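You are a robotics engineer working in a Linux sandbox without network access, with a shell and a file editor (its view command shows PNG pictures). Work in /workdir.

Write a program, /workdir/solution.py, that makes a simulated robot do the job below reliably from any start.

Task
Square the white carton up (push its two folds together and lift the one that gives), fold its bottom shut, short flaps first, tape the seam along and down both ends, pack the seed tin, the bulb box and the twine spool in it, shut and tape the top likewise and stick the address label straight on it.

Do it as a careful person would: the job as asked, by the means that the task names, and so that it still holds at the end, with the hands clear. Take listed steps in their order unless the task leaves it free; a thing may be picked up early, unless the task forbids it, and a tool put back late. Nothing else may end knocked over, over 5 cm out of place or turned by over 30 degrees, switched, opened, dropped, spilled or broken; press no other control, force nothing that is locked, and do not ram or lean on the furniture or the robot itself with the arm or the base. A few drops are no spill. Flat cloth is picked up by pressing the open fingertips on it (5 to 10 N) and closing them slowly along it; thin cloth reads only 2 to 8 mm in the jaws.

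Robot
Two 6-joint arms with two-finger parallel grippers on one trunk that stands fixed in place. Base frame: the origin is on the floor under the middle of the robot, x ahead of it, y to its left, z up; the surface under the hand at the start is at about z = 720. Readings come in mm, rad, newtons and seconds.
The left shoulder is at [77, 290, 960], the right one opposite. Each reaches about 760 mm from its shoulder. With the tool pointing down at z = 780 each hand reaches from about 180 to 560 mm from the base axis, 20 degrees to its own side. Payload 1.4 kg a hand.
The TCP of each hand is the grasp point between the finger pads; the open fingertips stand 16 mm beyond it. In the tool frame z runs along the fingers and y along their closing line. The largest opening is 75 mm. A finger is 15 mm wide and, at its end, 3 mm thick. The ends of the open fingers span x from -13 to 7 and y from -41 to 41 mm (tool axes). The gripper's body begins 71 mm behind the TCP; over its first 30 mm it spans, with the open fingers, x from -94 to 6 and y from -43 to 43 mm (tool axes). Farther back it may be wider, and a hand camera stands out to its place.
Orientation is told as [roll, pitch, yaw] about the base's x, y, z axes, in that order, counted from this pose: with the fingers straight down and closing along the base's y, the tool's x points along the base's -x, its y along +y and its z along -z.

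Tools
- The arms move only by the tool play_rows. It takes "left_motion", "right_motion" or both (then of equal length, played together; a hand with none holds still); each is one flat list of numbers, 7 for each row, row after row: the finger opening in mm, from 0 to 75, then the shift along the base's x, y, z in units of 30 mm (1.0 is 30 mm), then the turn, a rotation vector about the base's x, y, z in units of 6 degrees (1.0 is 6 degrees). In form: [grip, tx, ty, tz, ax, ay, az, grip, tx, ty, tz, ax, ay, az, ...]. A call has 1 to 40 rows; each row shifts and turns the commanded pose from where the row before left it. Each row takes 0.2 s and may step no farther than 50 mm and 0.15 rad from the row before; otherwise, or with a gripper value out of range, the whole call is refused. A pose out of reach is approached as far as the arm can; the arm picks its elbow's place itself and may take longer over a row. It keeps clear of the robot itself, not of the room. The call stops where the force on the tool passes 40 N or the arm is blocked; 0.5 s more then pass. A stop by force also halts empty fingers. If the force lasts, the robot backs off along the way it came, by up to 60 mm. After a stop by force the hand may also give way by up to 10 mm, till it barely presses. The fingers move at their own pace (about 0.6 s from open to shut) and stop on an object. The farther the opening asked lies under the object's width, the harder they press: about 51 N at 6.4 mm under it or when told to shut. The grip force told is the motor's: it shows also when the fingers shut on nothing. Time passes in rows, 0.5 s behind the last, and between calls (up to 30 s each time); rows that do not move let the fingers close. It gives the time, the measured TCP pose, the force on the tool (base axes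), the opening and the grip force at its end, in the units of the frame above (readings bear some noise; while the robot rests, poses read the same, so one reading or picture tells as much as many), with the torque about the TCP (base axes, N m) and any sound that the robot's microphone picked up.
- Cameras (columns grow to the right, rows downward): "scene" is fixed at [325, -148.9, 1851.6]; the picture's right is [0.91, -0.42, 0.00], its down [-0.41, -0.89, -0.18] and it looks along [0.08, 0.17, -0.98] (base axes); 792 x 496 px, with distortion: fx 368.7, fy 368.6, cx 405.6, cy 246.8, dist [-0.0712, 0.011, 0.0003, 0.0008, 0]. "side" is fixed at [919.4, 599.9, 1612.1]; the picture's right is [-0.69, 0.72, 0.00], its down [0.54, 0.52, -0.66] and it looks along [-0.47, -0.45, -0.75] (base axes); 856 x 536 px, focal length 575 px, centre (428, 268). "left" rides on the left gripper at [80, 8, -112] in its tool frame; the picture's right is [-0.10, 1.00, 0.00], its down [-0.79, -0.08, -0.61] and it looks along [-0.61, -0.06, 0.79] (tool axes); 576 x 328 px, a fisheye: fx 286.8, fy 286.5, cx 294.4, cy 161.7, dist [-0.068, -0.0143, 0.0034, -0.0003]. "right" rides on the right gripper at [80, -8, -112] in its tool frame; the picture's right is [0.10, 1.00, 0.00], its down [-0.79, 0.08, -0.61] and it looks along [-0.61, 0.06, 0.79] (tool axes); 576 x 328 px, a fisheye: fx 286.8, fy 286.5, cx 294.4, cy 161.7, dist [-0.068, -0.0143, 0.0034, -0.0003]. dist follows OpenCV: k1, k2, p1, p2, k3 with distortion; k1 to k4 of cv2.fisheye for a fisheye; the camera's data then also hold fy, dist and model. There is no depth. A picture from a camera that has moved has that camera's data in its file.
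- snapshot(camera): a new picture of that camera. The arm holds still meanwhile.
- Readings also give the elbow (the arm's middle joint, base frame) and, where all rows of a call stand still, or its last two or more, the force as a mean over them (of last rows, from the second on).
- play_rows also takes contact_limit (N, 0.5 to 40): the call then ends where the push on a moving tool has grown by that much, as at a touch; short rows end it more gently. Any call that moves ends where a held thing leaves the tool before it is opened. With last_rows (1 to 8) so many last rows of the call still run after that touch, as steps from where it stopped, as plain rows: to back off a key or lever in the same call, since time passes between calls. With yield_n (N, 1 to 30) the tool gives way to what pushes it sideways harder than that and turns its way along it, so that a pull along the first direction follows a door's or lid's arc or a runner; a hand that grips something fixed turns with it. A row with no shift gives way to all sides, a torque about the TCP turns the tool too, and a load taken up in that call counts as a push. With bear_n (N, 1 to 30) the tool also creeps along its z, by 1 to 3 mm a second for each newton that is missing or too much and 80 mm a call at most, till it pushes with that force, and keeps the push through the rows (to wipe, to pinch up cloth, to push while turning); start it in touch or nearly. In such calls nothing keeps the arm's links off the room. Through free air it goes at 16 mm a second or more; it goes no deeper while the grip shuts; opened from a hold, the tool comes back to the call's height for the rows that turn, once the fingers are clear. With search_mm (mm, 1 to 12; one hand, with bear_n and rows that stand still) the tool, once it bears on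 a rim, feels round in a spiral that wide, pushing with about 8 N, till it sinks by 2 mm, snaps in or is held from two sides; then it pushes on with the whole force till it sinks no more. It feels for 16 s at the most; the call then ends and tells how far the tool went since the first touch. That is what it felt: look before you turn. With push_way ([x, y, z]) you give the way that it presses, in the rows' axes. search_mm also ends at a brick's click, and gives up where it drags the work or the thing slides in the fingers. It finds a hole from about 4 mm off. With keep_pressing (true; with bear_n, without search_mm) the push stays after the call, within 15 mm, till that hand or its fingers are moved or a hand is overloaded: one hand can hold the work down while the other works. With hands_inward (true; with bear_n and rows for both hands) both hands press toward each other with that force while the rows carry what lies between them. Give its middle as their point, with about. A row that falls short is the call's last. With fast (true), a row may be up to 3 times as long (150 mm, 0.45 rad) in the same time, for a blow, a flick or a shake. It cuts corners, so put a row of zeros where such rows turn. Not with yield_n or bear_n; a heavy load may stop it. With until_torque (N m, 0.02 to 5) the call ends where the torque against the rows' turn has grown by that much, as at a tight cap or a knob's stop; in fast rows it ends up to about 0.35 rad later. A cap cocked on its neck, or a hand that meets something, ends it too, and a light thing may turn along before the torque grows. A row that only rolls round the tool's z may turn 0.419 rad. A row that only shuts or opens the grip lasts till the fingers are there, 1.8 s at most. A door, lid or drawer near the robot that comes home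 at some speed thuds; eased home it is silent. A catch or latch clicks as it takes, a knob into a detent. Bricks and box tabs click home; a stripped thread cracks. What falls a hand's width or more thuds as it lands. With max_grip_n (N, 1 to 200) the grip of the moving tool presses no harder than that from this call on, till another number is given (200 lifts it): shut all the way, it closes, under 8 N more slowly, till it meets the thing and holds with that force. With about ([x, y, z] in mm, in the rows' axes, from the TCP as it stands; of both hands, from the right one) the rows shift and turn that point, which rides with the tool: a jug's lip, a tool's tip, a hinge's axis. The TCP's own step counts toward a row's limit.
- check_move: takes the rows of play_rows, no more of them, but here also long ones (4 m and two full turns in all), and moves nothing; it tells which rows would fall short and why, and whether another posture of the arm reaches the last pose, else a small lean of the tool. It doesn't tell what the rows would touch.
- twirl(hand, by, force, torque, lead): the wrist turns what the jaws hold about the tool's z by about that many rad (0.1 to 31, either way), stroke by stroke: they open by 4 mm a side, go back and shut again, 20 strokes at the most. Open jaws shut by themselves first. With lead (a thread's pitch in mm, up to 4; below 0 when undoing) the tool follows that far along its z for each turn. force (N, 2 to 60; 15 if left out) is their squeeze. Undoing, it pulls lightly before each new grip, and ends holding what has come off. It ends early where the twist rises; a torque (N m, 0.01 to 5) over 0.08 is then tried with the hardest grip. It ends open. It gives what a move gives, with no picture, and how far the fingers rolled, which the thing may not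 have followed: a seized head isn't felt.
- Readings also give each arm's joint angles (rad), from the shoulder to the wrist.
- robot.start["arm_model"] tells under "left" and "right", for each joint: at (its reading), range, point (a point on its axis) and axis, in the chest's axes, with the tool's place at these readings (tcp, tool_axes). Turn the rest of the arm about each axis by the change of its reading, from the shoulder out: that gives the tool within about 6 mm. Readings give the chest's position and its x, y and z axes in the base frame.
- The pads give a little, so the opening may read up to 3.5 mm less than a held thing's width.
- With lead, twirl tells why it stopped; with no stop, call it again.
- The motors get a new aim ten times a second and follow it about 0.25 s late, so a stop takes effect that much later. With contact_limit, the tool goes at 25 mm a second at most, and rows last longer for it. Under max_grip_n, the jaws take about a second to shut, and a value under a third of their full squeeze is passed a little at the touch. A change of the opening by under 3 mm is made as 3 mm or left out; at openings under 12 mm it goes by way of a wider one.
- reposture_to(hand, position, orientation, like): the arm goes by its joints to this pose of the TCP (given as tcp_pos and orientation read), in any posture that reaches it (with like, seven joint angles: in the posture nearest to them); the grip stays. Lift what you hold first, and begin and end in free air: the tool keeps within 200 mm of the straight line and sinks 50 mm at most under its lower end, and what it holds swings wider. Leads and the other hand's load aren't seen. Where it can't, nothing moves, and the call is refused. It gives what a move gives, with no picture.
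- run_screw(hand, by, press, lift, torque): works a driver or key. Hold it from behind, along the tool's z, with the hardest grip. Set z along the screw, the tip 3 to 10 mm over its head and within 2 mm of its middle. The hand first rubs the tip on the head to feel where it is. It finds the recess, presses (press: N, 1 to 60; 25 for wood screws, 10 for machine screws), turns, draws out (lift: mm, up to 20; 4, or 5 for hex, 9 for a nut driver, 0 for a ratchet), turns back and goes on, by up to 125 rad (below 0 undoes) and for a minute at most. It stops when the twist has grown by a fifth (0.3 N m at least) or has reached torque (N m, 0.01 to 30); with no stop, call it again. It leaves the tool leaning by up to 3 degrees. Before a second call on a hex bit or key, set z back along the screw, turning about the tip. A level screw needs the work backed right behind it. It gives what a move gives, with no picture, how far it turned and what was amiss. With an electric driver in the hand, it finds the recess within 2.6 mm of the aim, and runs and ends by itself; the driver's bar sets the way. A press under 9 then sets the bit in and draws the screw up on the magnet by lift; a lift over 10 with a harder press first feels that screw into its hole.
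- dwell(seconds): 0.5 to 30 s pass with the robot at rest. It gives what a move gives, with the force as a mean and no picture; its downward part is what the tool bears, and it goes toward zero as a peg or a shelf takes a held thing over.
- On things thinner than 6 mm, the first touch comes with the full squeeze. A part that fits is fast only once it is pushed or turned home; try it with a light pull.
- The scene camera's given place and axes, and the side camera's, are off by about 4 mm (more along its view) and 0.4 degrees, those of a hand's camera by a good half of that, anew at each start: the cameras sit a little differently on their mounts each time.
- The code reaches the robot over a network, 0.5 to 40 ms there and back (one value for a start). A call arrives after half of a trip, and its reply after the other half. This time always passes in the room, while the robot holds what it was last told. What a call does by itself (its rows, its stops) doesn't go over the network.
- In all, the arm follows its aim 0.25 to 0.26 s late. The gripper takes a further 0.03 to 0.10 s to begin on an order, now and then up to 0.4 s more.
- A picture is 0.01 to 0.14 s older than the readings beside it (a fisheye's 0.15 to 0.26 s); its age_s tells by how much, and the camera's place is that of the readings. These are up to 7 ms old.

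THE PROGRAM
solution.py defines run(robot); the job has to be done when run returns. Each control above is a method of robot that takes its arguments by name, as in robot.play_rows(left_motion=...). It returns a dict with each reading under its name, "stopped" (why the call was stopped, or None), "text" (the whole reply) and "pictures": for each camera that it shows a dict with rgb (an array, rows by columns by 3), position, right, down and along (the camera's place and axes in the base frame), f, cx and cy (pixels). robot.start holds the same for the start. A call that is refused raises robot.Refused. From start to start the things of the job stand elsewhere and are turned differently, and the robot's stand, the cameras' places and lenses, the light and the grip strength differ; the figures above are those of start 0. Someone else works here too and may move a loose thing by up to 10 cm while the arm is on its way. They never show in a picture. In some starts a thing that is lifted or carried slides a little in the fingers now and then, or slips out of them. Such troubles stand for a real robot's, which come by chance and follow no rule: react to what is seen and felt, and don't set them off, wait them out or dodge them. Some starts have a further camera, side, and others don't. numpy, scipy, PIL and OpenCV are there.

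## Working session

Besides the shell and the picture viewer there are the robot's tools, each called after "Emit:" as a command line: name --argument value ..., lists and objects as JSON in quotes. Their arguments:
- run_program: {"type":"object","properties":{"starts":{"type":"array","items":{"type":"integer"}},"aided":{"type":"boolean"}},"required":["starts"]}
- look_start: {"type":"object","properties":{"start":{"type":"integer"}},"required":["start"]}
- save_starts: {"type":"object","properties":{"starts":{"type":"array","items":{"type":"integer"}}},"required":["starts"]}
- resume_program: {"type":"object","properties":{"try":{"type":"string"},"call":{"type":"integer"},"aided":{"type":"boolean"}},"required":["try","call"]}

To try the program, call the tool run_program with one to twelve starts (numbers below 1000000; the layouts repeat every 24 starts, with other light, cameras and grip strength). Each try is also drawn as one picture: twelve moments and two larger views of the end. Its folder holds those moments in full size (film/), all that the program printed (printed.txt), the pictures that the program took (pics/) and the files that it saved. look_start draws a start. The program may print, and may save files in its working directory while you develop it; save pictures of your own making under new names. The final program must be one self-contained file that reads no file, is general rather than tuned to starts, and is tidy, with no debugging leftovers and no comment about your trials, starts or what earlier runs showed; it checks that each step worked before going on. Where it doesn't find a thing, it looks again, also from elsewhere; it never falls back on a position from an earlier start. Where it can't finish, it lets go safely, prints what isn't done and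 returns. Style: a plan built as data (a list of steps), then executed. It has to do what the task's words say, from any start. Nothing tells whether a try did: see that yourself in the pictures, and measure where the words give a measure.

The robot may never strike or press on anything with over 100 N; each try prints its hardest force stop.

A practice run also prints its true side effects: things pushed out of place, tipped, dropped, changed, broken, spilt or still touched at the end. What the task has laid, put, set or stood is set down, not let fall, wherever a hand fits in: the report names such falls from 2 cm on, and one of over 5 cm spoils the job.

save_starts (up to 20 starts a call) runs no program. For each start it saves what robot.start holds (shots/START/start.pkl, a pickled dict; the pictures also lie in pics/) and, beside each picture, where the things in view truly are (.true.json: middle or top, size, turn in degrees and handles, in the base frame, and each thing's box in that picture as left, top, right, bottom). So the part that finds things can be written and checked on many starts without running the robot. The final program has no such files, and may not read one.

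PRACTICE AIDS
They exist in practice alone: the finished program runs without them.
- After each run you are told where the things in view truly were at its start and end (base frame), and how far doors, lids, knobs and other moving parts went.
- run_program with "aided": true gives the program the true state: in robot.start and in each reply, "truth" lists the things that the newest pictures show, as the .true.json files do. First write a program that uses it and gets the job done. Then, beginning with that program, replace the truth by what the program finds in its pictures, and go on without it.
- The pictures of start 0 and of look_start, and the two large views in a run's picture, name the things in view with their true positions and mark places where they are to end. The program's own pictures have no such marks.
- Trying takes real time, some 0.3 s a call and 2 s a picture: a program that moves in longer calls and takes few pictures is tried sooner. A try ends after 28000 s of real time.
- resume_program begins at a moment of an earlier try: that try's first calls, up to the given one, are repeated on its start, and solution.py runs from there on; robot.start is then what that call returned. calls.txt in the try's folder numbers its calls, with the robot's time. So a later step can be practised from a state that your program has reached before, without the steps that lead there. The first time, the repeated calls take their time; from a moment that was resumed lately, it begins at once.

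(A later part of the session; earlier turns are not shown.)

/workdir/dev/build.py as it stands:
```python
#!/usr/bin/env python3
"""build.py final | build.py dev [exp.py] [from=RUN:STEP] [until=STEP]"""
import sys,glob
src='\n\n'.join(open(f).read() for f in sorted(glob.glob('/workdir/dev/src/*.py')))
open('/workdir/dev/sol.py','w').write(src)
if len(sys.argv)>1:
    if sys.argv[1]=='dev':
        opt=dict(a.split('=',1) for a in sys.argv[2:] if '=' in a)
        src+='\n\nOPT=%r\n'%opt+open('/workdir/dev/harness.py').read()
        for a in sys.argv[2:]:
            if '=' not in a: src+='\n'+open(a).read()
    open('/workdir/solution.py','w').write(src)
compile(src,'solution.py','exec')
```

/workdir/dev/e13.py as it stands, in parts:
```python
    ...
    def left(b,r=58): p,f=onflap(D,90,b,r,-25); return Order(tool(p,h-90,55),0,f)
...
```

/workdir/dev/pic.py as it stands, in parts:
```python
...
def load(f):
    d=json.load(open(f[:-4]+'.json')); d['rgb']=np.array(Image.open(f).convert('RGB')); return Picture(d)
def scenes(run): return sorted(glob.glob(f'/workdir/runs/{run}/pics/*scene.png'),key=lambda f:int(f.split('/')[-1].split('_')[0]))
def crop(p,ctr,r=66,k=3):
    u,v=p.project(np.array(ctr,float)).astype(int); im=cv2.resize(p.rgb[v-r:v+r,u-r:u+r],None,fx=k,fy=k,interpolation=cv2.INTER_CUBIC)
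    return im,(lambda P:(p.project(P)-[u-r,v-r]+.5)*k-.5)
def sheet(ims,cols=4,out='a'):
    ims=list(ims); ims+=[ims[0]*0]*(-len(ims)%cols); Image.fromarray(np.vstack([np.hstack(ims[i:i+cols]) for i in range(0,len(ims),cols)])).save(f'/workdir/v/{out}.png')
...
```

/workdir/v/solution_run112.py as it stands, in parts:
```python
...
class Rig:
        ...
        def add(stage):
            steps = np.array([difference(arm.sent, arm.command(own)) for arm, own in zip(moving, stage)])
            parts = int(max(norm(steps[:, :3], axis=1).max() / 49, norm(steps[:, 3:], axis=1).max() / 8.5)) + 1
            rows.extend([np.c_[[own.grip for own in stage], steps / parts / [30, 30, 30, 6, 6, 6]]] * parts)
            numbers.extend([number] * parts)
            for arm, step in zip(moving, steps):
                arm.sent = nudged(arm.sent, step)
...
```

View /workdir/runs/112_start174/film.png

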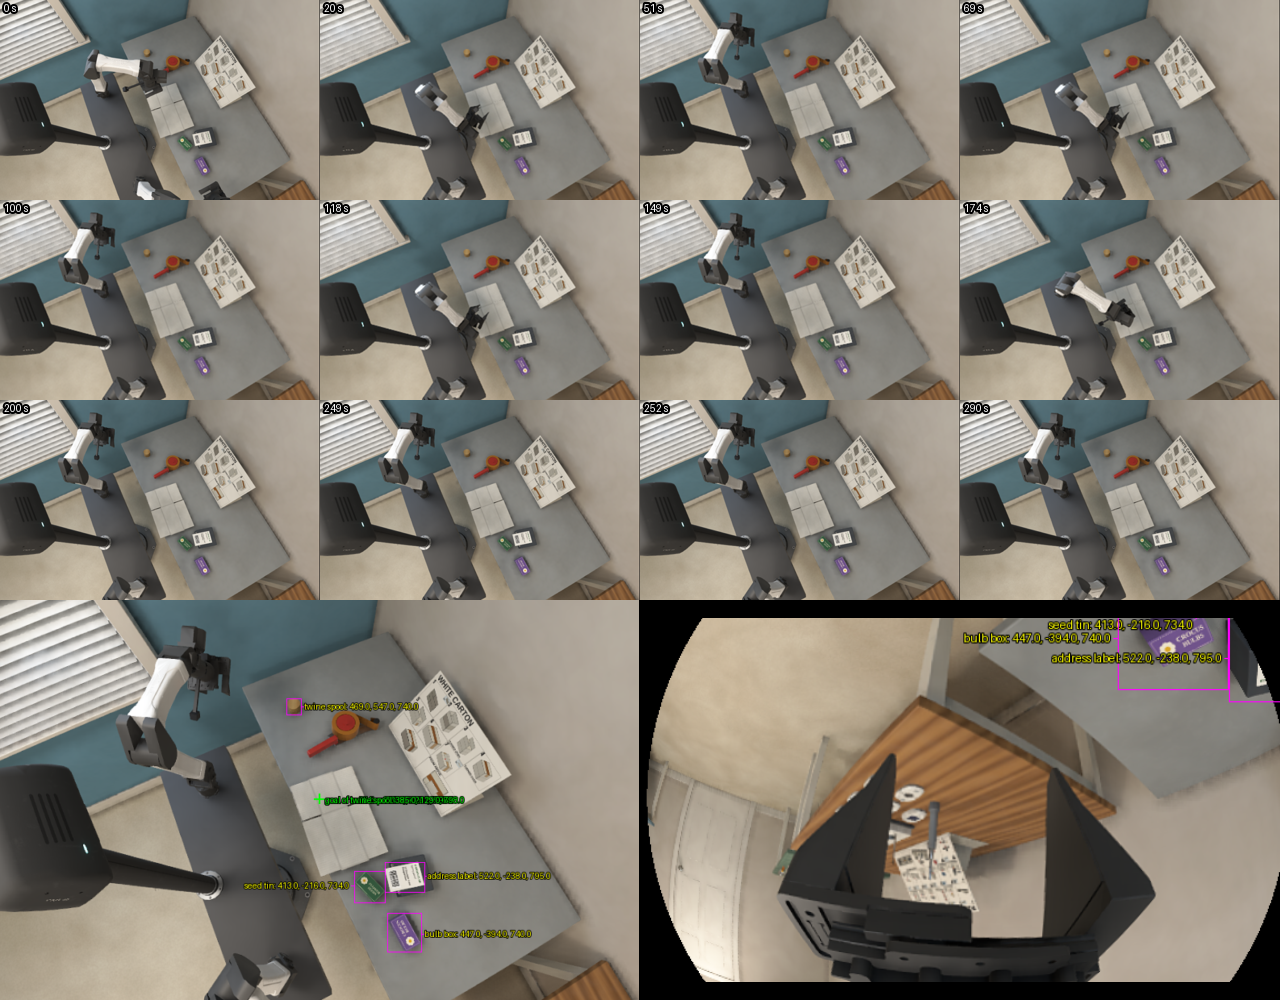

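```bash
cd /workdir/runs/112_start174; python3 -c "
from PIL import Image
fs=['pics/%03d_left.png'%i for i in (10,13,17,21,24,28,32)]
ims=[Image.open(f).convert('RGB') for f in fs]+[Image.open('pics/006_scene.png').convert('RGB').resize((576,361))]
W=Image.new('RGB',(576*3,328*3))
for i,m in enumerate(ims): W.paste(m,(576*(i%3),328*(i//3)))
W.save('/workdir/v/a.png')"; cat pics/010_left.json; echo; head -c 1500 calls.txt; cat ../../dev/pic.py; cat ../../dev/src/10_camera.py
```

```text
{"position": [443.3, 419.1, 903.7], "right": [0.9949, -0.0978, 0.0241], "down": [-0.0447, -0.2148, 0.9756], "along": [-0.0901, -0.9718, -0.218], "f": 286.8, "cx": 294.4, "cy": 161.7, "fy": 286.5, "dist": [-0.068, -0.0143, 0.0034, -0.0003], "model": "fisheye", "age_s": 0.243}
1 1.7 s reposture_to
2 2.9 s reposture_to
3 2.9 s snapshot
4 4.5 s snapshot
5 4.5 s snapshot
6 6.0 s snapshot
7 12.7 s play_rows
8 13.7 s dwell
9 13.7 s snapshot
10 15.3 s play_rows
11 16.3 s dwell
12 16.3 s snapshot
13 20.3 s play_rows
14 21.3 s dwell
15 21.3 s snapshot
16 26.9 s play_rows
17 27.9 s dwell
18 27.9 s snapshot
19 29.9 s play_rows
20 30.9 s dwell
21 30.9 s snapshot
22 34.5 s play_rows
23 35.5 s dwell
24 35.5 s snapshot
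25 38.7 s play_rows
26 39.7 s dwell
27 39.8 s snapshot
28 44.0 s play_rows
29 44.7 s reposture_to
30 51.0 s reposture_to
31 51.7 s reposture_to
32 51.7 s snapshot
33 53.2 s snapshot
34 53.2 s snapshot
35 54.9 s snapshot
36 61.6 s play_rows
37 62.6 s dwell
38 62.7 s snapshot
39 64.2 s play_rows
40 65.3 s dwell
41 65.3 s snapshot
42 69.3 s play_rows
43 70.3 s dwell
44 70.3 s snapshot
45 75.9 s play_rows
46 76.9 s dwell
47 76.9 s snapshot
48 79.1 s play_rows
49 80.1 s dwell
50 80.1 s snapshot
51 83.7 s play_rows
52 84.7 s dwell
53 84.7 s snapshot
54 88.0 s play_rows
55 89.0 s dwell
56 89.0 s snapshot
57 93.0 s play_rows
58 93.7 s reposture_to
59 99.9 s reposture_to
60 100.6 s reposture_to
61 100.6 s snapshot
62 102.2 s snapshot
63 102.2 s snapshot
64 103.8 s snapshot
65 110.5 s play_rows
66 111.5 s dwell
67 111.6 s snapshot
68 113.1 s play_rows
69 114.2 s dwell
70 114.2 s snapshot
71 118.2 s play_rows
72 119.2 s dwell
73 119.2 s snapshot
74 124.8 s play_rows
75 125.8 s dwell
76 125.8 s snapshot
77 127.8 s play_rows
78 128.8 s dwell
79 128.8 s snapshoimport sys,json,glob,pickle; sys.path.insert(0,'/workdir/dev')
from sol import *
from PIL import Image
def load(f):
    d=json.load(open(f[:-4]+'.json')); d['rgb']=np.array(Image.open(f).convert('RGB')); return Picture(d)
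def scenes(run): return sorted(glob.glob(f'/workdir/runs/{run}/pics/*scene.png'),key=lambda f:int(f.split('/')[-1].split('_')[0]))
def crop(p,ctr,r=66,k=3):
    u,v=p.project(np.array(ctr,float)).astype(int); im=cv2.resize(p.rgb[v-r:v+r,u-r:u+r],None,fx=k,fy=k,interpolation=cv2.INTER_CUBIC)
    return im,(lambda P:(p.project(P)-[u-r,v-r]+.5)*k-.5)
def sheet(ims,cols=4,out='a'):
    ims=list(ims); ims+=[ims[0]*0]*(-len(ims)%cols); Image.fromarray(np.vstack([np.hstack(ims[i:i+cols]) for i in range(0,len(ims),cols)])).save(f'/workdir/v/{out}.png')
def overlay(p,c,txt='',r=70,k=2.6):
    im,px=crop(p,c.pose[:3,3],r,k); P=c.panels()
    for i,b in enumerate(P):
        q=rim(b)[:,0]; q=q[in_sight(q,p.pose[:3,3],P[:i]+P[i+1:])]
        for u in px(q): cv2.circle(im,tuple(np.int32(u*16)),20,(255,0,0) if i<4 else (0,90,255),-1,cv2.LINE_AA,4)
    cv2.putText(im,txt,(2,12),0,.42,(255,255,0)); return im
def thaw(v):
    if isinstance(v,tuple) and v and isinstance(v[0],str) and v[0][0]=='@': return globals()[v[0][1:]](*v[1])
    if isinstance(v,dict): return {k:thaw(x) for k,x in v.items()}
    return [thaw(x) for x in v] if isinstance(v,list) else v
def state(run,i):
    s=pickle.load(open(glob.glob(f'/workdir/runs/{run}/state{i}.pkl')[0],'rb'))
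    job=Job.__new__(Job); job.__dict__.update(thaw(s['job'])); job.left,job.right=job.arms=Arm('left',1),Arm('right',-1)
    for a,d in zip(job.arms,s['arms']): a.__dict__.update(d)
    job.W=s['W']; return job
def calls(run): return pickle.load(open(glob.glob(f'/workdir/runs/{run}/calls.pkl')[0],'rb'))
def hand_pics(run,job):
    """(n, arm, Picture, bent) for every hand picture of a run"""
    fs=sorted([f for f in glob.glob(f'/workdir/runs/{run}/pics/*.png') if f.endswith(('left.png','right.png')) and not f.split('/')[-1].startswith('000')],key=lambda f:int(f.split('/')[-1].split('_')[0]))
    out=[]
    for n,name,k,r in calls(run):
        if name!='snapshot': last=r
        elif k['camera'] in('left','right'):
            a=getattr(job,k['camera']); a.joints=np.delete(last[a.name+'_joint angles'],2); a.way=np.zeros(6); out.append([n,a,None,a.bent,last[a.name+'_width']])
    for o,f in zip(out[::-1],fs[::-1]): o[2]=load(f); o[2].pose=o[1].camera_pose(o[3])
    return out
np.set_printoptions(precision=1,suppress=True,linewidth=200)
def snaps(run,cam='scene'):
    fs=sorted(glob.glob(f'/workdir/runs/{run}/pics/*{cam}.png'),key=lambda f:int(f.split('/')[-1].split('_')[0]))
    return dict(zip([c[0] for c in calls(run) if c[1]=='snapshot' and c[2]['camera']==cam][::-1],fs[::-1]))
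def commands(run,side):
    """{n:(commanded joints, actual joints)}"""
    a=Arm(side,1 if side=='left' else -1); out={}; sent=None
    for n,name,k,r in calls(run):
        if name=='reposture_to' and k['hand']==side: sent=a.links(np.delete(k['like'],2))[6]
        if name=='play_rows' and side+'_motion' in k:
            for row in np.reshape(k[side+'_motion'],(-1,7)): sent=nudged(sent,row[1:]*[30,30,30,6,6,6])
        if name!='snapshot' and sent is not None: out[n]=(a.solve(sent)[0],np.delete(r[side+'_joint angles'],2))
    return out
def fits(run): return {f['n']:{**f,'guesses':thaw(f['guesses']),'found':thaw(f['found'])} for f in pickle.load(open(f'/workdir/runs/{run}/fits.pkl','rb'))}
# ---------------------------------------------------------------- pictures

class Picture:
    """An image together with its camera's lens and pose."""

    def __init__(self, data, pose=None):
        self.rgb = np.asarray(data["rgb"], np.uint8)
        self.grey = cv2.GaussianBlur(self.rgb.astype(np.float32).mean(2), (0, 0), 0.7)
        self.focal = np.array([data["f"], data.get("fy", data["f"])])
        self.centre = np.array([data["cx"], data["cy"]])
        self.fisheye = data.get("model") == "fisheye"
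        self.dist = np.r_[data.get("dist", []), np.zeros(5)]
        self.usable = np.ones(self.grey.shape, np.uint8)
        if pose is None:
            pose = np.eye(4)
            pose[:3] = np.stack([data[key] for key in ("right", "down", "along", "position")], 1)
        self.pose = pose

    def project(self, points, pose=None):
        x, y, z = np.moveaxis(carry(inverse(self.pose if pose is None else pose), points), -1, 0)
        k = self.dist
        if self.fisheye:
            radius = np.maximum(np.hypot(x, y), 1e-9)
            angle = np.minimum(np.arctan2(radius, z), 1.6)
            gain = angle * np.polyval([k[3], k[2], k[1], k[0], 1], angle ** 2) / radius
            u, v = x * gain, y * gain
        else:
            x, y = x / np.maximum(z, 1), y / np.maximum(z, 1)
            r2 = x * x + y * y
            gain = np.polyval([k[4], k[1], k[0], 1], r2)
            u = x * gain + 2 * k[2] * x * y + k[3] * (r2 + 2 * x * x)
            v = y * gain + 2 * k[3] * x * y + k[2] * (r2 + 2 * y * y)
        return np.stack([u, v], -1) * self.focal + self.centre

    def shows(self, points):
        pixels = self.project(points)
        return min(pixels.min(), (self.grey.shape[::-1] - pixels).min()) > 6

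    def colours(self, points):
        """The colours seen at a grid of points; black where the picture has none."""
        pixels = self.project(points).astype(np.float32)
        seen = cv2.remap(self.usable, pixels, None, cv2.INTER_NEAREST)
        return cv2.remap(self.rgb, pixels, None, cv2.INTER_LINEAR) * seen[..., None]

    def profiles(self, points, along, outward, reach, pose=None, image=None):
        """Brightness across edges, in quarter-pixel steps, with its pixels and normals."""
        middle = self.project(points, pose)
        tangent = unit(self.project(points + along, pose) - middle)
        normal = tangent[:, ::-1] * [1, -1]
        normal *= np.sign(((self.project(points + outward, pose) - middle) * normal).sum(1))[:, None]
        pixels = middle[:, None] + normal[:, None] * np.arange(-reach, reach + 0.01, 0.25)[:, None]
        image = self.grey if image is None else image
        values = np.mean([read_at(image, pixels + step * tangent[:, None]) for step in (-2.4, -0.8, 0.8, 2.4)], 0)
        return values, pixels, normal, read_at(self.usable, pixels, 0).min(1) > 0


def read_at(image, pixels, order=1):
    return ndimage.map_coordinates(image, [pixels[..., 1], pixels[..., 0]], order=order)


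def grid(pose, xs, ys):
    """Points in the pose's xy plane, as rows along x."""
    x, y = np.meshgrid(xs, ys)
    return carry(pose, np.stack([x, y, np.zeros_like(x)], -1))
```

View /workdir/v/a.png

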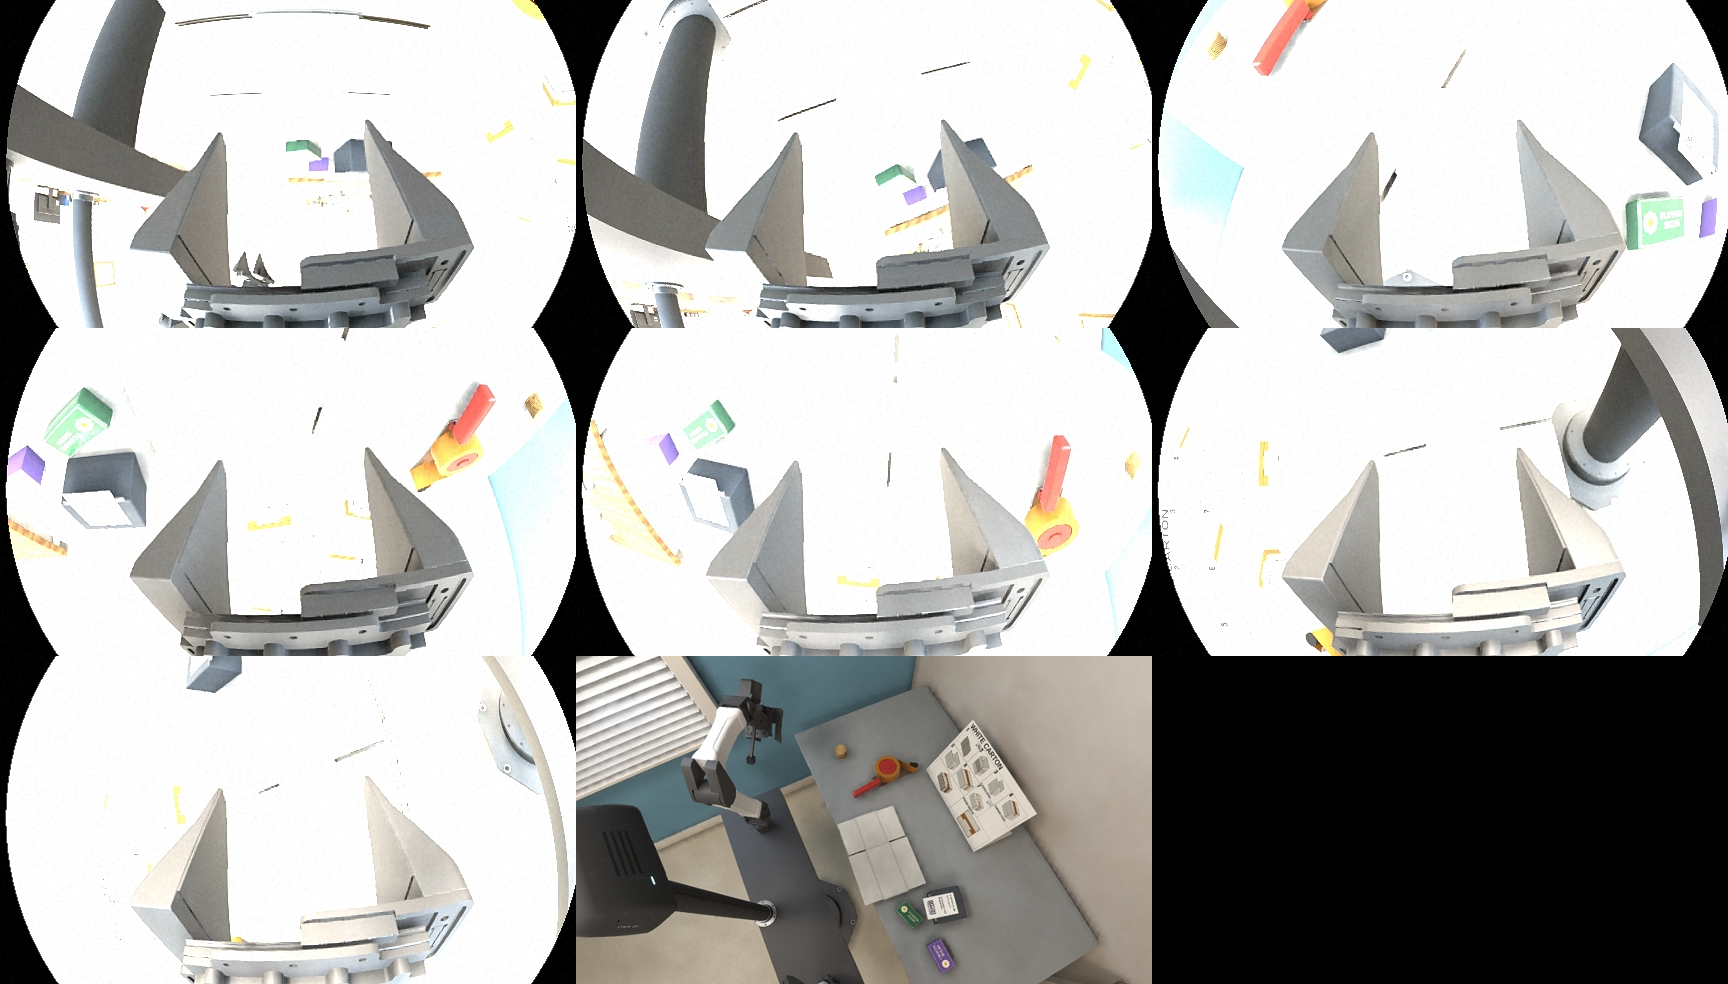

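```bash
cd /workdir; python3 - <<'E'
import glob,numpy as np,re
from PIL import Image
def key(f): return int(f.split('/')[-1].split('_')[0])
def st(f):
    a=np.array(Image.open(f).convert('RGB'))[20:130,150:430]; return int(np.median(a)), round(float((a.min(2)>245).mean()),2)
fs=sorted(glob.glob('runs/112_start174/pics/*left.png'),key=key)
print([(key(f),*st(f)) for f in fs])
rows=[]
seen=set()
for d in sorted(glob.glob('runs/*_start*'),reverse=True):
    s=int(d.split('start')[1])
    if s in seen: continue
    out=[]
    for side in ('left','right'):
        fs=sorted(glob.glob(f'{d}/pics/*_{side}.png'),key=key)
        if len(fs)<7 or key(fs[1])>80: break
        v=[st(f) for f in fs[1:7]]
        out.append((st(fs[0])[0],int(np.median([x[0] for x in v])),round(float(np.mean([x[1] for x in v])),2)))
    if len(out)==2: seen.add(s); rows.append((s,out))
print(len(rows))
al=sorted([(o[1],o[2],o[0],s,i) for s,out in rows for i,o in enumerate(out)])
print(al[:8]); print(al[-25:])
E
python3 -c "
from PIL import Image
fs=['runs/112_start174/pics/000_left.png','runs/112_start174/pics/000_right.png']
ims=[Image.open(f).convert('RGB') for f in fs]
W=Image.new('RGB',(576*2,328))
for i,m in enumerate(ims): W.paste(m,(576*i,0))
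W.save('/workdir/v/a.png')"
```

```text
[(0, 255, 0.98), (10, 255, 0.97), (13, 255, 0.99), (17, 255, 0.99), (21, 255, 0.99), (24, 255, 0.99), (28, 255, 0.94), (32, 255, 0.97), (45, 255, 0.98), (48, 255, 0.99), (52, 255, 0.99), (56, 255, 0.99), (59, 255, 0.98), (63, 255, 0.95), (67, 255, 0.96), (80, 255, 0.98), (83, 255, 0.98), (87, 255, 0.99), (91, 255, 0.99), (94, 255, 0.99), (98, 255, 0.95), (101, 255, 0.96), (114, 255, 0.98), (118, 255, 0.99), (121, 255, 0.99), (125, 255, 0.99), (128, 255, 0.99), (131, 255, 0.94), (135, 255, 0.96), (147, 255, 0.97), (150, 255, 0.99), (154, 255, 0.99), (157, 255, 0.99), (160, 255, 0.98), (164, 255, 0.94), (167, 255, 0.96), (179, 255, 0.98), (182, 255, 0.99), (186, 255, 0.99), (189, 255, 0.99), (192, 255, 0.98), (196, 255, 0.95), (199, 255, 0.96)]
34
[(115, 0.0, 69, 147, 0), (122, 0.0, 81, 171, 1), (140, 0.0, 106, 154, 1), (144, 0.0, 112, 165, 1), (145, 0.0, 112, 154, 0), (145, 0.0, 151, 160, 1), (146, 0.0, 115, 167, 1), (148, 0.0, 144, 165, 0)]
[(163, 0.0, 127, 153, 0), (163, 0.0, 163, 136, 0), (164, 0.0, 121, 142, 1), (165, 0.0, 124, 168, 0), (165, 0.0, 125, 172, 1), (167, 0.0, 111, 170, 0), (168, 0.0, 128, 164, 1), (168, 0.0, 130, 169, 1), (168, 0.0, 133, 169, 0), (169, 0.0, 125, 173, 1), (170, 0.0, 122, 161, 1), (171, 0.0, 122, 152, 0), (171, 0.0, 129, 148, 1), (171, 0.0, 136, 149, 0), (172, 0.0, 125, 157, 1), (172, 0.0, 125, 158, 0), (172, 0.0, 127, 144, 0), (173, 0.0, 123, 162, 1), (173, 0.0, 129, 144, 1), (173, 0.0, 142, 151, 0), (174, 0.0, 145, 156, 1), (176, 0.0, 136, 170, 1), (179, 0.0, 132, 153, 1), (179, 0.0, 140, 164, 0), (184, 0.0, 165, 168, 1)]
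```

View /workdir/v/a.png

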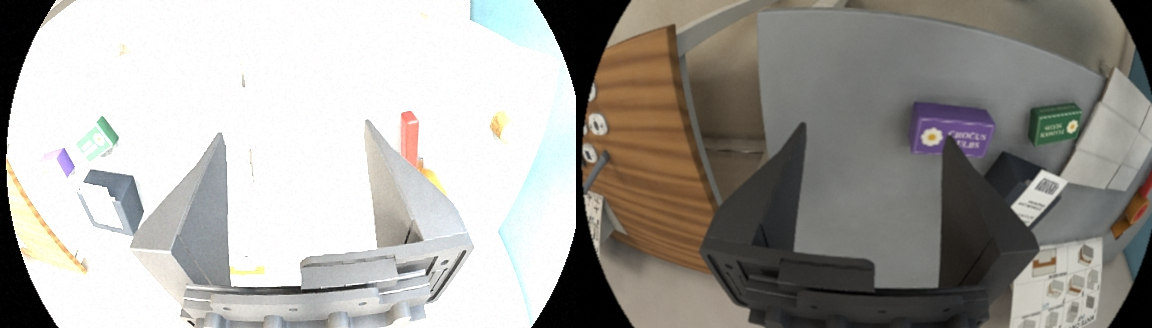

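Emit:
save_starts --starts '[5000,5001,5002,5003,5004,5005,5006,5007,5008,5009,5010,5011,5012,5013,5014,5015,5016,5017,5018,5019]'

```text
shots/5000: start.pkl, pics/000_scene.true.json, pics/000_right.true.json, pics/000_left.true.json, pics/000_side.true.json
shots/5001: start.pkl, pics/000_scene.true.json, pics/000_right.true.json, pics/000_left.true.json, pics/000_side.true.json
shots/5002: start.pkl, pics/000_scene.true.json, pics/000_right.true.json, pics/000_left.true.json, pics/000_side.true.json
shots/5003: start.pkl, pics/000_scene.true.json, pics/000_right.true.json, pics/000_left.true.json, pics/000_side.true.json
shots/5004: start.pkl, pics/000_scene.true.json, pics/000_right.true.json, pics/000_left.true.json, pics/000_side.true.json
shots/5005: start.pkl, pics/000_scene.true.json, pics/000_right.true.json, pics/000_left.true.json, pics/000_side.true.json
shots/5006: start.pkl, pics/000_scene.true.json, pics/000_right.true.json, pics/000_left.true.json, pics/000_side.true.json
shots/5007: start.pkl, pics/000_scene.true.json, pics/000_right.true.json, pics/000_left.true.json, pics/000_side.true.json
shots/5008: start.pkl, pics/000_scene.true.json, pics/000_right.true.json, pics/000_left.true.json, pics/000_side.true.json
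shots/5009: start.pkl, pics/000_scene.true.json, pics/000_right.true.json, pics/000_left.true.json, pics/000_side.true.json
shots/5010: start.pkl, pics/000_scene.true.json, pics/000_right.true.json, pics/000_left.true.json, pics/000_side.true.json
shots/5011: start.pkl, pics/000_scene.true.json, pics/000_right.true.json, pics/000_left.true.json, pics/000_side.true.json
shots/5012: start.pkl, pics/000_scene.true.json, pics/000_right.true.json, pics/000_left.true.json, pics/000_side.true.json
shots/5013: start.pkl, pics/000_scene.true.json, pics/000_right.true.json, pics/000_left.true.json, pics/000_side.true.json
shots/5014: start.pkl, pics/000_scene.true.json, pics/000_right.true.json, pics/000_left.true.json, pics/000_side.true.json
shots/5015: start.pkl, pics/000_scene.true.json, pics/000_right.true.json, pics/000_left.true.json, pics/000_side.true.json
shots/5016: start.pkl, pics/000_scene.true.json, pics/000_right.true.json, pics/000_left.true.json, pics/000_side.true.json
shots/5017: start.pkl, pics/000_scene.true.json, pics/000_right.true.json, pics/000_left.true.json, pics/000_side.true.json
shots/5018: start.pkl, pics/000_scene.true.json, pics/000_right.true.json, pics/000_left.true.json, pics/000_side.true.json
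shots/5019: start.pkl, pics/000_scene.true.json, pics/000_right.true.json, pics/000_left.true.json, pics/000_side.true.json
```

```bash
cd /workdir; cat > dev/expo.py <<'E'
import glob,numpy as np,sys
from PIL import Image
seen={}
for d in sorted(glob.glob('/workdir/shots/*'))+sorted(glob.glob('/workdir/runs/*_start*')):
    try: s=int(d.split('start')[-1].split('/')[-1])
    except ValueError: continue
    if s in seen: continue
    out={}
    for c in ('left','right','scene'):
        f=glob.glob(f'{d}/pics/000_{c}.png')
        if f:
            a=np.array(Image.open(f[0]).convert('RGB')); h,w,_=a.shape
            a=a[20:130,150:430] if c!='scene' else a[h//4:-h//4,w//4:-w//4]
            out[c]=(int(np.median(a)),round(float((a.max(2)>250).mean()),2))
    if len(out)==3: seen[s]=out
print(len(seen))
for c in ('left','right','scene'):
    al=sorted((*o[c],s) for s,o in seen.items()); print(c,al[:6],al[-8:])
E
python3 dev/expo.py
```

```text
99
left [(69, 0.0, 147), (91, 0.0, 113), (99, 0.0, 157), (101, 0.0, 106), (102, 0.0, 5019), (103, 0.0, 0)] [(146, 0.0, 100), (146, 0.0, 109), (149, 0.0, 16), (155, 0.0, 150), (163, 0.0, 136), (170, 0.0, 160), (181, 0.0, 102), (255, 0.98, 174)]
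right [(81, 0.0, 171), (104, 0.0, 10), (106, 0.0, 154), (107, 0.0, 117), (109, 0.0, 143), (110, 0.0, 139)] [(151, 0.0, 160), (151, 0.01, 119), (151, 0.05, 3), (153, 0.0, 102), (159, 0.0, 6), (162, 0.04, 104), (165, 0.0, 168), (167, 0.0, 5008)]
scene [(91, 0.0, 0), (95, 0.0, 112), (96, 0.0, 118), (97, 0.0, 3), (97, 0.0, 12), (98, 0.0, 101)] [(132, 0.0, 5005), (132, 0.05, 20), (132, 0.07, 23), (135, 0.01, 102), (136, 0.03, 115), (141, 0.0, 156), (143, 0.02, 166), (146, 0.05, 5010)]
```

```bash
cd /workdir/dev; python3 build.py >/dev/null; cat > ends.py <<'E'
import sys
from pic import *
run=sys.argv[1]; ims=[]
for d in sorted(glob.glob(f'/workdir/runs/{run}_start*')):
    r=d.split('/')[-1]; p=load(scenes(r)[-1])
    im,_=crop(p,(500,10,820),62,3); im=np.ascontiguousarray(cv2.resize(im,(330,330))); cv2.putText(im,r,(2,14),0,.5,(255,255,0)); ims.append(im)
sheet(ims,4)
E
python3 ends.py 112
```

```text
(no output)
```

View /workdir/v/a.png

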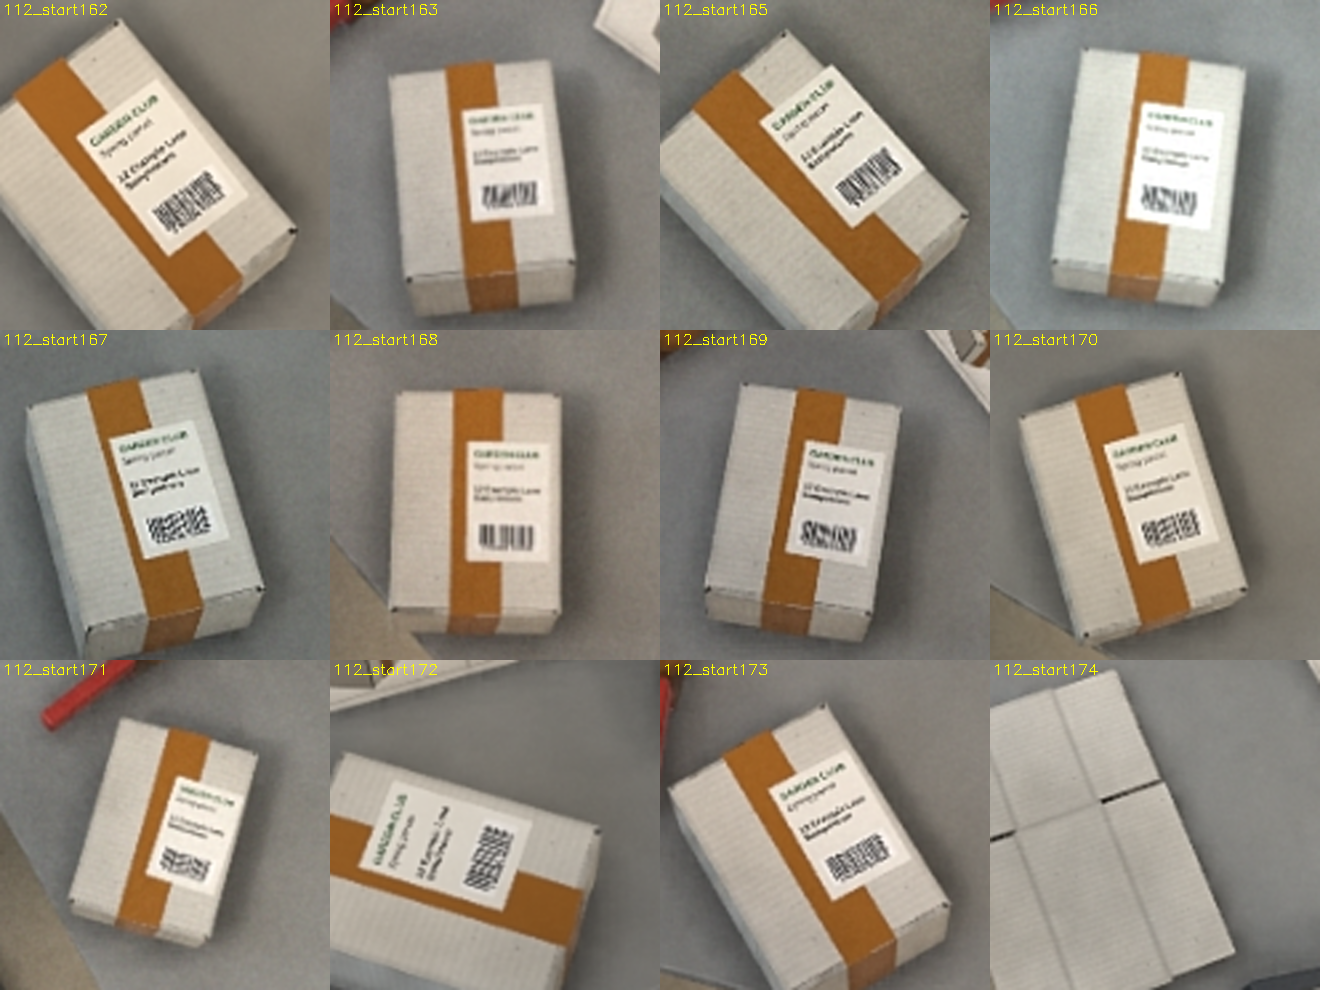

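```bash
cd /workdir; grep -l -i "goal" shots/0/pics/*.json start0/pics/*.json; python3 -c "
import json
d=json.load(open('shots/0/pics/000_scene.true.json'))
for t in (d if isinstance(d,list) else d.get('things',d)): 
    if 'label' in str(t) or 'inside' in str(t): print(t)"
```

```text
{'name': 'white carton inside', 'top': [432.0, 54.0, 798.0], 'size': [198.0, 138.0], 'yaw': -87.0}
{'name': 'address label', 'centre': [682.0, -255.0, 795.0], 'size': [76.0, 114.0, 0.0], 'yaw': -96.0, 'tilt': 0, 'foot_top_z': [794.0, 796.0], 'box': [511, 274, 557, 312]}
{'name': 'label feeder', 'centre': [708.0, -258.0, 757.0], 'size': [120.0, 118.0, 75.0], 'yaw': -96.0, 'tilt': 0, 'foot_top_z': [720.0, 795.0], 'box': [512, 264, 568, 315]}
```

Emit:
save_starts --starts '[5020,5021,5022,5023,5024,5025,5026,5027,5028,5029,5030,5031,5032,5033,5034,5035,5036,5037,5038,5039]'

```text
shots/5020: start.pkl, pics/000_scene.true.json, pics/000_right.true.json, pics/000_left.true.json, pics/000_side.true.json
shots/5021: start.pkl, pics/000_scene.true.json, pics/000_right.true.json, pics/000_left.true.json, pics/000_side.true.json
shots/5022: start.pkl, pics/000_scene.true.json, pics/000_right.true.json, pics/000_left.true.json, pics/000_side.true.json
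shots/5023: start.pkl, pics/000_scene.true.json, pics/000_right.true.json, pics/000_left.true.json, pics/000_side.true.json
shots/5024: start.pkl, pics/000_scene.true.json, pics/000_right.true.json, pics/000_left.true.json, pics/000_side.true.json
shots/5025: start.pkl, pics/000_scene.true.json, pics/000_right.true.json, pics/000_left.true.json, pics/000_side.true.json
shots/5026: start.pkl, pics/000_scene.true.json, pics/000_right.true.json, pics/000_left.true.json, pics/000_side.true.json
shots/5027: start.pkl, pics/000_scene.true.json, pics/000_right.true.json, pics/000_left.true.json, pics/000_side.true.json
shots/5028: start.pkl, pics/000_scene.true.json, pics/000_right.true.json, pics/000_left.true.json, pics/000_side.true.json
shots/5029: start.pkl, pics/000_scene.true.json, pics/000_right.true.json, pics/000_left.true.json, pics/000_side.true.json
shots/5030: start.pkl, pics/000_scene.true.json, pics/000_right.true.json, pics/000_left.true.json, pics/000_side.true.json
shots/5031: start.pkl, pics/000_scene.true.json, pics/000_right.true.json, pics/000_left.true.json, pics/000_side.true.json
shots/5032: start.pkl, pics/000_scene.true.json, pics/000_right.true.json, pics/000_left.true.json, pics/000_side.true.json
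shots/5033: start.pkl, pics/000_scene.true.json, pics/000_right.true.json, pics/000_left.true.json, pics/000_side.true.json
shots/5034: start.pkl, pics/000_scene.true.json, pics/000_right.true.json, pics/000_left.true.json, pics/000_side.true.json
shots/5035: start.pkl, pics/000_scene.true.json, pics/000_right.true.json, pics/000_left.true.json, pics/000_side.true.json
shots/5036: start.pkl, pics/000_scene.true.json, pics/000_right.true.json, pics/000_left.true.json, pics/000_side.true.json
shots/5037: start.pkl, pics/000_scene.true.json, pics/000_right.true.json, pics/000_left.true.json, pics/000_side.true.json
shots/5038: start.pkl, pics/000_scene.true.json, pics/000_right.true.json, pics/000_left.true.json, pics/000_side.true.json
shots/5039: start.pkl, pics/000_scene.true.json, pics/000_right.true.json, pics/000_left.true.json, pics/000_side.true.json
```

Emit:
save_starts --starts '[5040,5041,5042,5043,5044,5045,5046,5047,5048,5049,5050,5051,5052,5053,5054,5055,5056,5057,5058,5059]'

```text
shots/5040: start.pkl, pics/000_scene.true.json, pics/000_right.true.json, pics/000_left.true.json, pics/000_side.true.json
shots/5041: start.pkl, pics/000_scene.true.json, pics/000_right.true.json, pics/000_left.true.json, pics/000_side.true.json
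shots/5042: start.pkl, pics/000_scene.true.json, pics/000_right.true.json, pics/000_left.true.json, pics/000_side.true.json
shots/5043: start.pkl, pics/000_scene.true.json, pics/000_right.true.json, pics/000_left.true.json, pics/000_side.true.json
shots/5044: start.pkl, pics/000_scene.true.json, pics/000_right.true.json, pics/000_left.true.json, pics/000_side.true.json
shots/5045: start.pkl, pics/000_scene.true.json, pics/000_right.true.json, pics/000_left.true.json, pics/000_side.true.json
shots/5046: start.pkl, pics/000_scene.true.json, pics/000_right.true.json, pics/000_left.true.json, pics/000_side.true.json
shots/5047: start.pkl, pics/000_scene.true.json, pics/000_right.true.json, pics/000_left.true.json, pics/000_side.true.json
shots/5048: start.pkl, pics/000_scene.true.json, pics/000_right.true.json, pics/000_left.true.json, pics/000_side.true.json
shots/5049: start.pkl, pics/000_scene.true.json, pics/000_right.true.json, pics/000_left.true.json, pics/000_side.true.json
shots/5050: start.pkl, pics/000_scene.true.json, pics/000_right.true.json, pics/000_left.true.json, pics/000_side.true.json
shots/5051: start.pkl, pics/000_scene.true.json, pics/000_right.true.json, pics/000_left.true.json, pics/000_side.true.json
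shots/5052: start.pkl, pics/000_scene.true.json, pics/000_right.true.json, pics/000_left.true.json, pics/000_side.true.json
shots/5053: start.pkl, pics/000_scene.true.json, pics/000_right.true.json, pics/000_left.true.json, pics/000_side.true.json
shots/5054: start.pkl, pics/000_scene.true.json, pics/000_right.true.json, pics/000_left.true.json, pics/000_side.true.json
shots/5055: start.pkl, pics/000_scene.true.json, pics/000_right.true.json, pics/000_left.true.json, pics/000_side.true.json
shots/5056: start.pkl, pics/000_scene.true.json, pics/000_right.true.json, pics/000_left.true.json, pics/000_side.true.json
shots/5057: start.pkl, pics/000_scene.true.json, pics/000_right.true.json, pics/000_left.true.json, pics/000_side.true.json
shots/5058: start.pkl, pics/000_scene.true.json, pics/000_right.true.json, pics/000_left.true.json, pics/000_side.true.json
shots/5059: start.pkl, pics/000_scene.true.json, pics/000_right.true.json, pics/000_left.true.json, pics/000_side.true.json
```

Emit:
save_starts --starts '[5060,5061,5062,5063,5064,5065,5066,5067,5068,5069,5070,5071,5072,5073,5074,5075,5076,5077,5078,5079]'

```text
shots/5060: start.pkl, pics/000_scene.true.json, pics/000_right.true.json, pics/000_left.true.json, pics/000_side.true.json
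shots/5061: start.pkl, pics/000_scene.true.json, pics/000_right.true.json, pics/000_left.true.json, pics/000_side.true.json
shots/5062: start.pkl, pics/000_scene.true.json, pics/000_right.true.json, pics/000_left.true.json, pics/000_side.true.json
shots/5063: start.pkl, pics/000_scene.true.json, pics/000_right.true.json, pics/000_left.true.json, pics/000_side.true.json
shots/5064: start.pkl, pics/000_scene.true.json, pics/000_right.true.json, pics/000_left.true.json, pics/000_side.true.json
shots/5065: start.pkl, pics/000_scene.true.json, pics/000_right.true.json, pics/000_left.true.json, pics/000_side.true.json
shots/5066: start.pkl, pics/000_scene.true.json, pics/000_right.true.json, pics/000_left.true.json, pics/000_side.true.json
shots/5067: start.pkl, pics/000_scene.true.json, pics/000_right.true.json, pics/000_left.true.json, pics/000_side.true.json
shots/5068: start.pkl, pics/000_scene.true.json, pics/000_right.true.json, pics/000_left.true.json, pics/000_side.true.json
shots/5069: start.pkl, pics/000_scene.true.json, pics/000_right.true.json, pics/000_left.true.json, pics/000_side.true.json
shots/5070: start.pkl, pics/000_scene.true.json, pics/000_right.true.json, pics/000_left.true.json, pics/000_side.true.json
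shots/5071: start.pkl, pics/000_scene.true.json, pics/000_right.true.json, pics/000_left.true.json, pics/000_side.true.json
shots/5072: start.pkl, pics/000_scene.true.json, pics/000_right.true.json, pics/000_left.true.json, pics/000_side.true.json
shots/5073: start.pkl, pics/000_scene.true.json, pics/000_right.true.json, pics/000_left.true.json, pics/000_side.true.json
shots/5074: start.pkl, pics/000_scene.true.json, pics/000_right.true.json, pics/000_left.true.json, pics/000_side.true.json
shots/5075: start.pkl, pics/000_scene.true.json, pics/000_right.true.json, pics/000_left.true.json, pics/000_side.true.json
shots/5076: start.pkl, pics/000_scene.true.json, pics/000_right.true.json, pics/000_left.true.json, pics/000_side.true.json
shots/5077: start.pkl, pics/000_scene.true.json, pics/000_right.true.json, pics/000_left.true.json, pics/000_side.true.json
shots/5078: start.pkl, pics/000_scene.true.json, pics/000_right.true.json, pics/000_left.true.json, pics/000_side.true.json
shots/5079: start.pkl, pics/000_scene.true.json, pics/000_right.true.json, pics/000_left.true.json, pics/000_side.true.json
```

Emit:
save_starts --starts '[5080,5081,5082,5083,5084,5085,5086,5087,5088,5089,5090,5091,5092,5093,5094,5118,5142,5166,5190,5214]'

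```text
shots/5080: start.pkl, pics/000_scene.true.json, pics/000_right.true.json, pics/000_left.true.json, pics/000_side.true.json
shots/5081: start.pkl, pics/000_scene.true.json, pics/000_right.true.json, pics/000_left.true.json, pics/000_side.true.json
shots/5082: start.pkl, pics/000_scene.true.json, pics/000_right.true.json, pics/000_left.true.json, pics/000_side.true.json
shots/5083: start.pkl, pics/000_scene.true.json, pics/000_right.true.json, pics/000_left.true.json, pics/000_side.true.json
shots/5084: start.pkl, pics/000_scene.true.json, pics/000_right.true.json, pics/000_left.true.json, pics/000_side.true.json
shots/5085: start.pkl, pics/000_scene.true.json, pics/000_right.true.json, pics/000_left.true.json, pics/000_side.true.json
shots/5086: start.pkl, pics/000_scene.true.json, pics/000_right.true.json, pics/000_left.true.json, pics/000_side.true.json
shots/5087: start.pkl, pics/000_scene.true.json, pics/000_right.true.json, pics/000_left.true.json, pics/000_side.true.json
shots/5088: start.pkl, pics/000_scene.true.json, pics/000_right.true.json, pics/000_left.true.json, pics/000_side.true.json
shots/5089: start.pkl, pics/000_scene.true.json, pics/000_right.true.json, pics/000_left.true.json, pics/000_side.true.json
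shots/5090: start.pkl, pics/000_scene.true.json, pics/000_right.true.json, pics/000_left.true.json, pics/000_side.true.json
shots/5091: start.pkl, pics/000_scene.true.json, pics/000_right.true.json, pics/000_left.true.json, pics/000_side.true.json
shots/5092: start.pkl, pics/000_scene.true.json, pics/000_right.true.json, pics/000_left.true.json, pics/000_side.true.json
shots/5093: start.pkl, pics/000_scene.true.json, pics/000_right.true.json, pics/000_left.true.json, pics/000_side.true.json
shots/5094: start.pkl, pics/000_scene.true.json, pics/000_right.true.json, pics/000_left.true.json, pics/000_side.true.json
shots/5118: start.pkl, pics/000_scene.true.json, pics/000_right.true.json, pics/000_left.true.json, pics/000_side.true.json
shots/5142: start.pkl, pics/000_scene.true.json, pics/000_right.true.json, pics/000_left.true.json, pics/000_side.true.json
shots/5166: start.pkl, pics/000_scene.true.json, pics/000_right.true.json, pics/000_left.true.json, pics/000_side.true.json
shots/5190: start.pkl, pics/000_scene.true.json, pics/000_right.true.json, pics/000_left.true.json, pics/000_side.true.json
shots/5214: start.pkl, pics/000_scene.true.json, pics/000_right.true.json, pics/000_left.true.json, pics/000_side.true.json
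```

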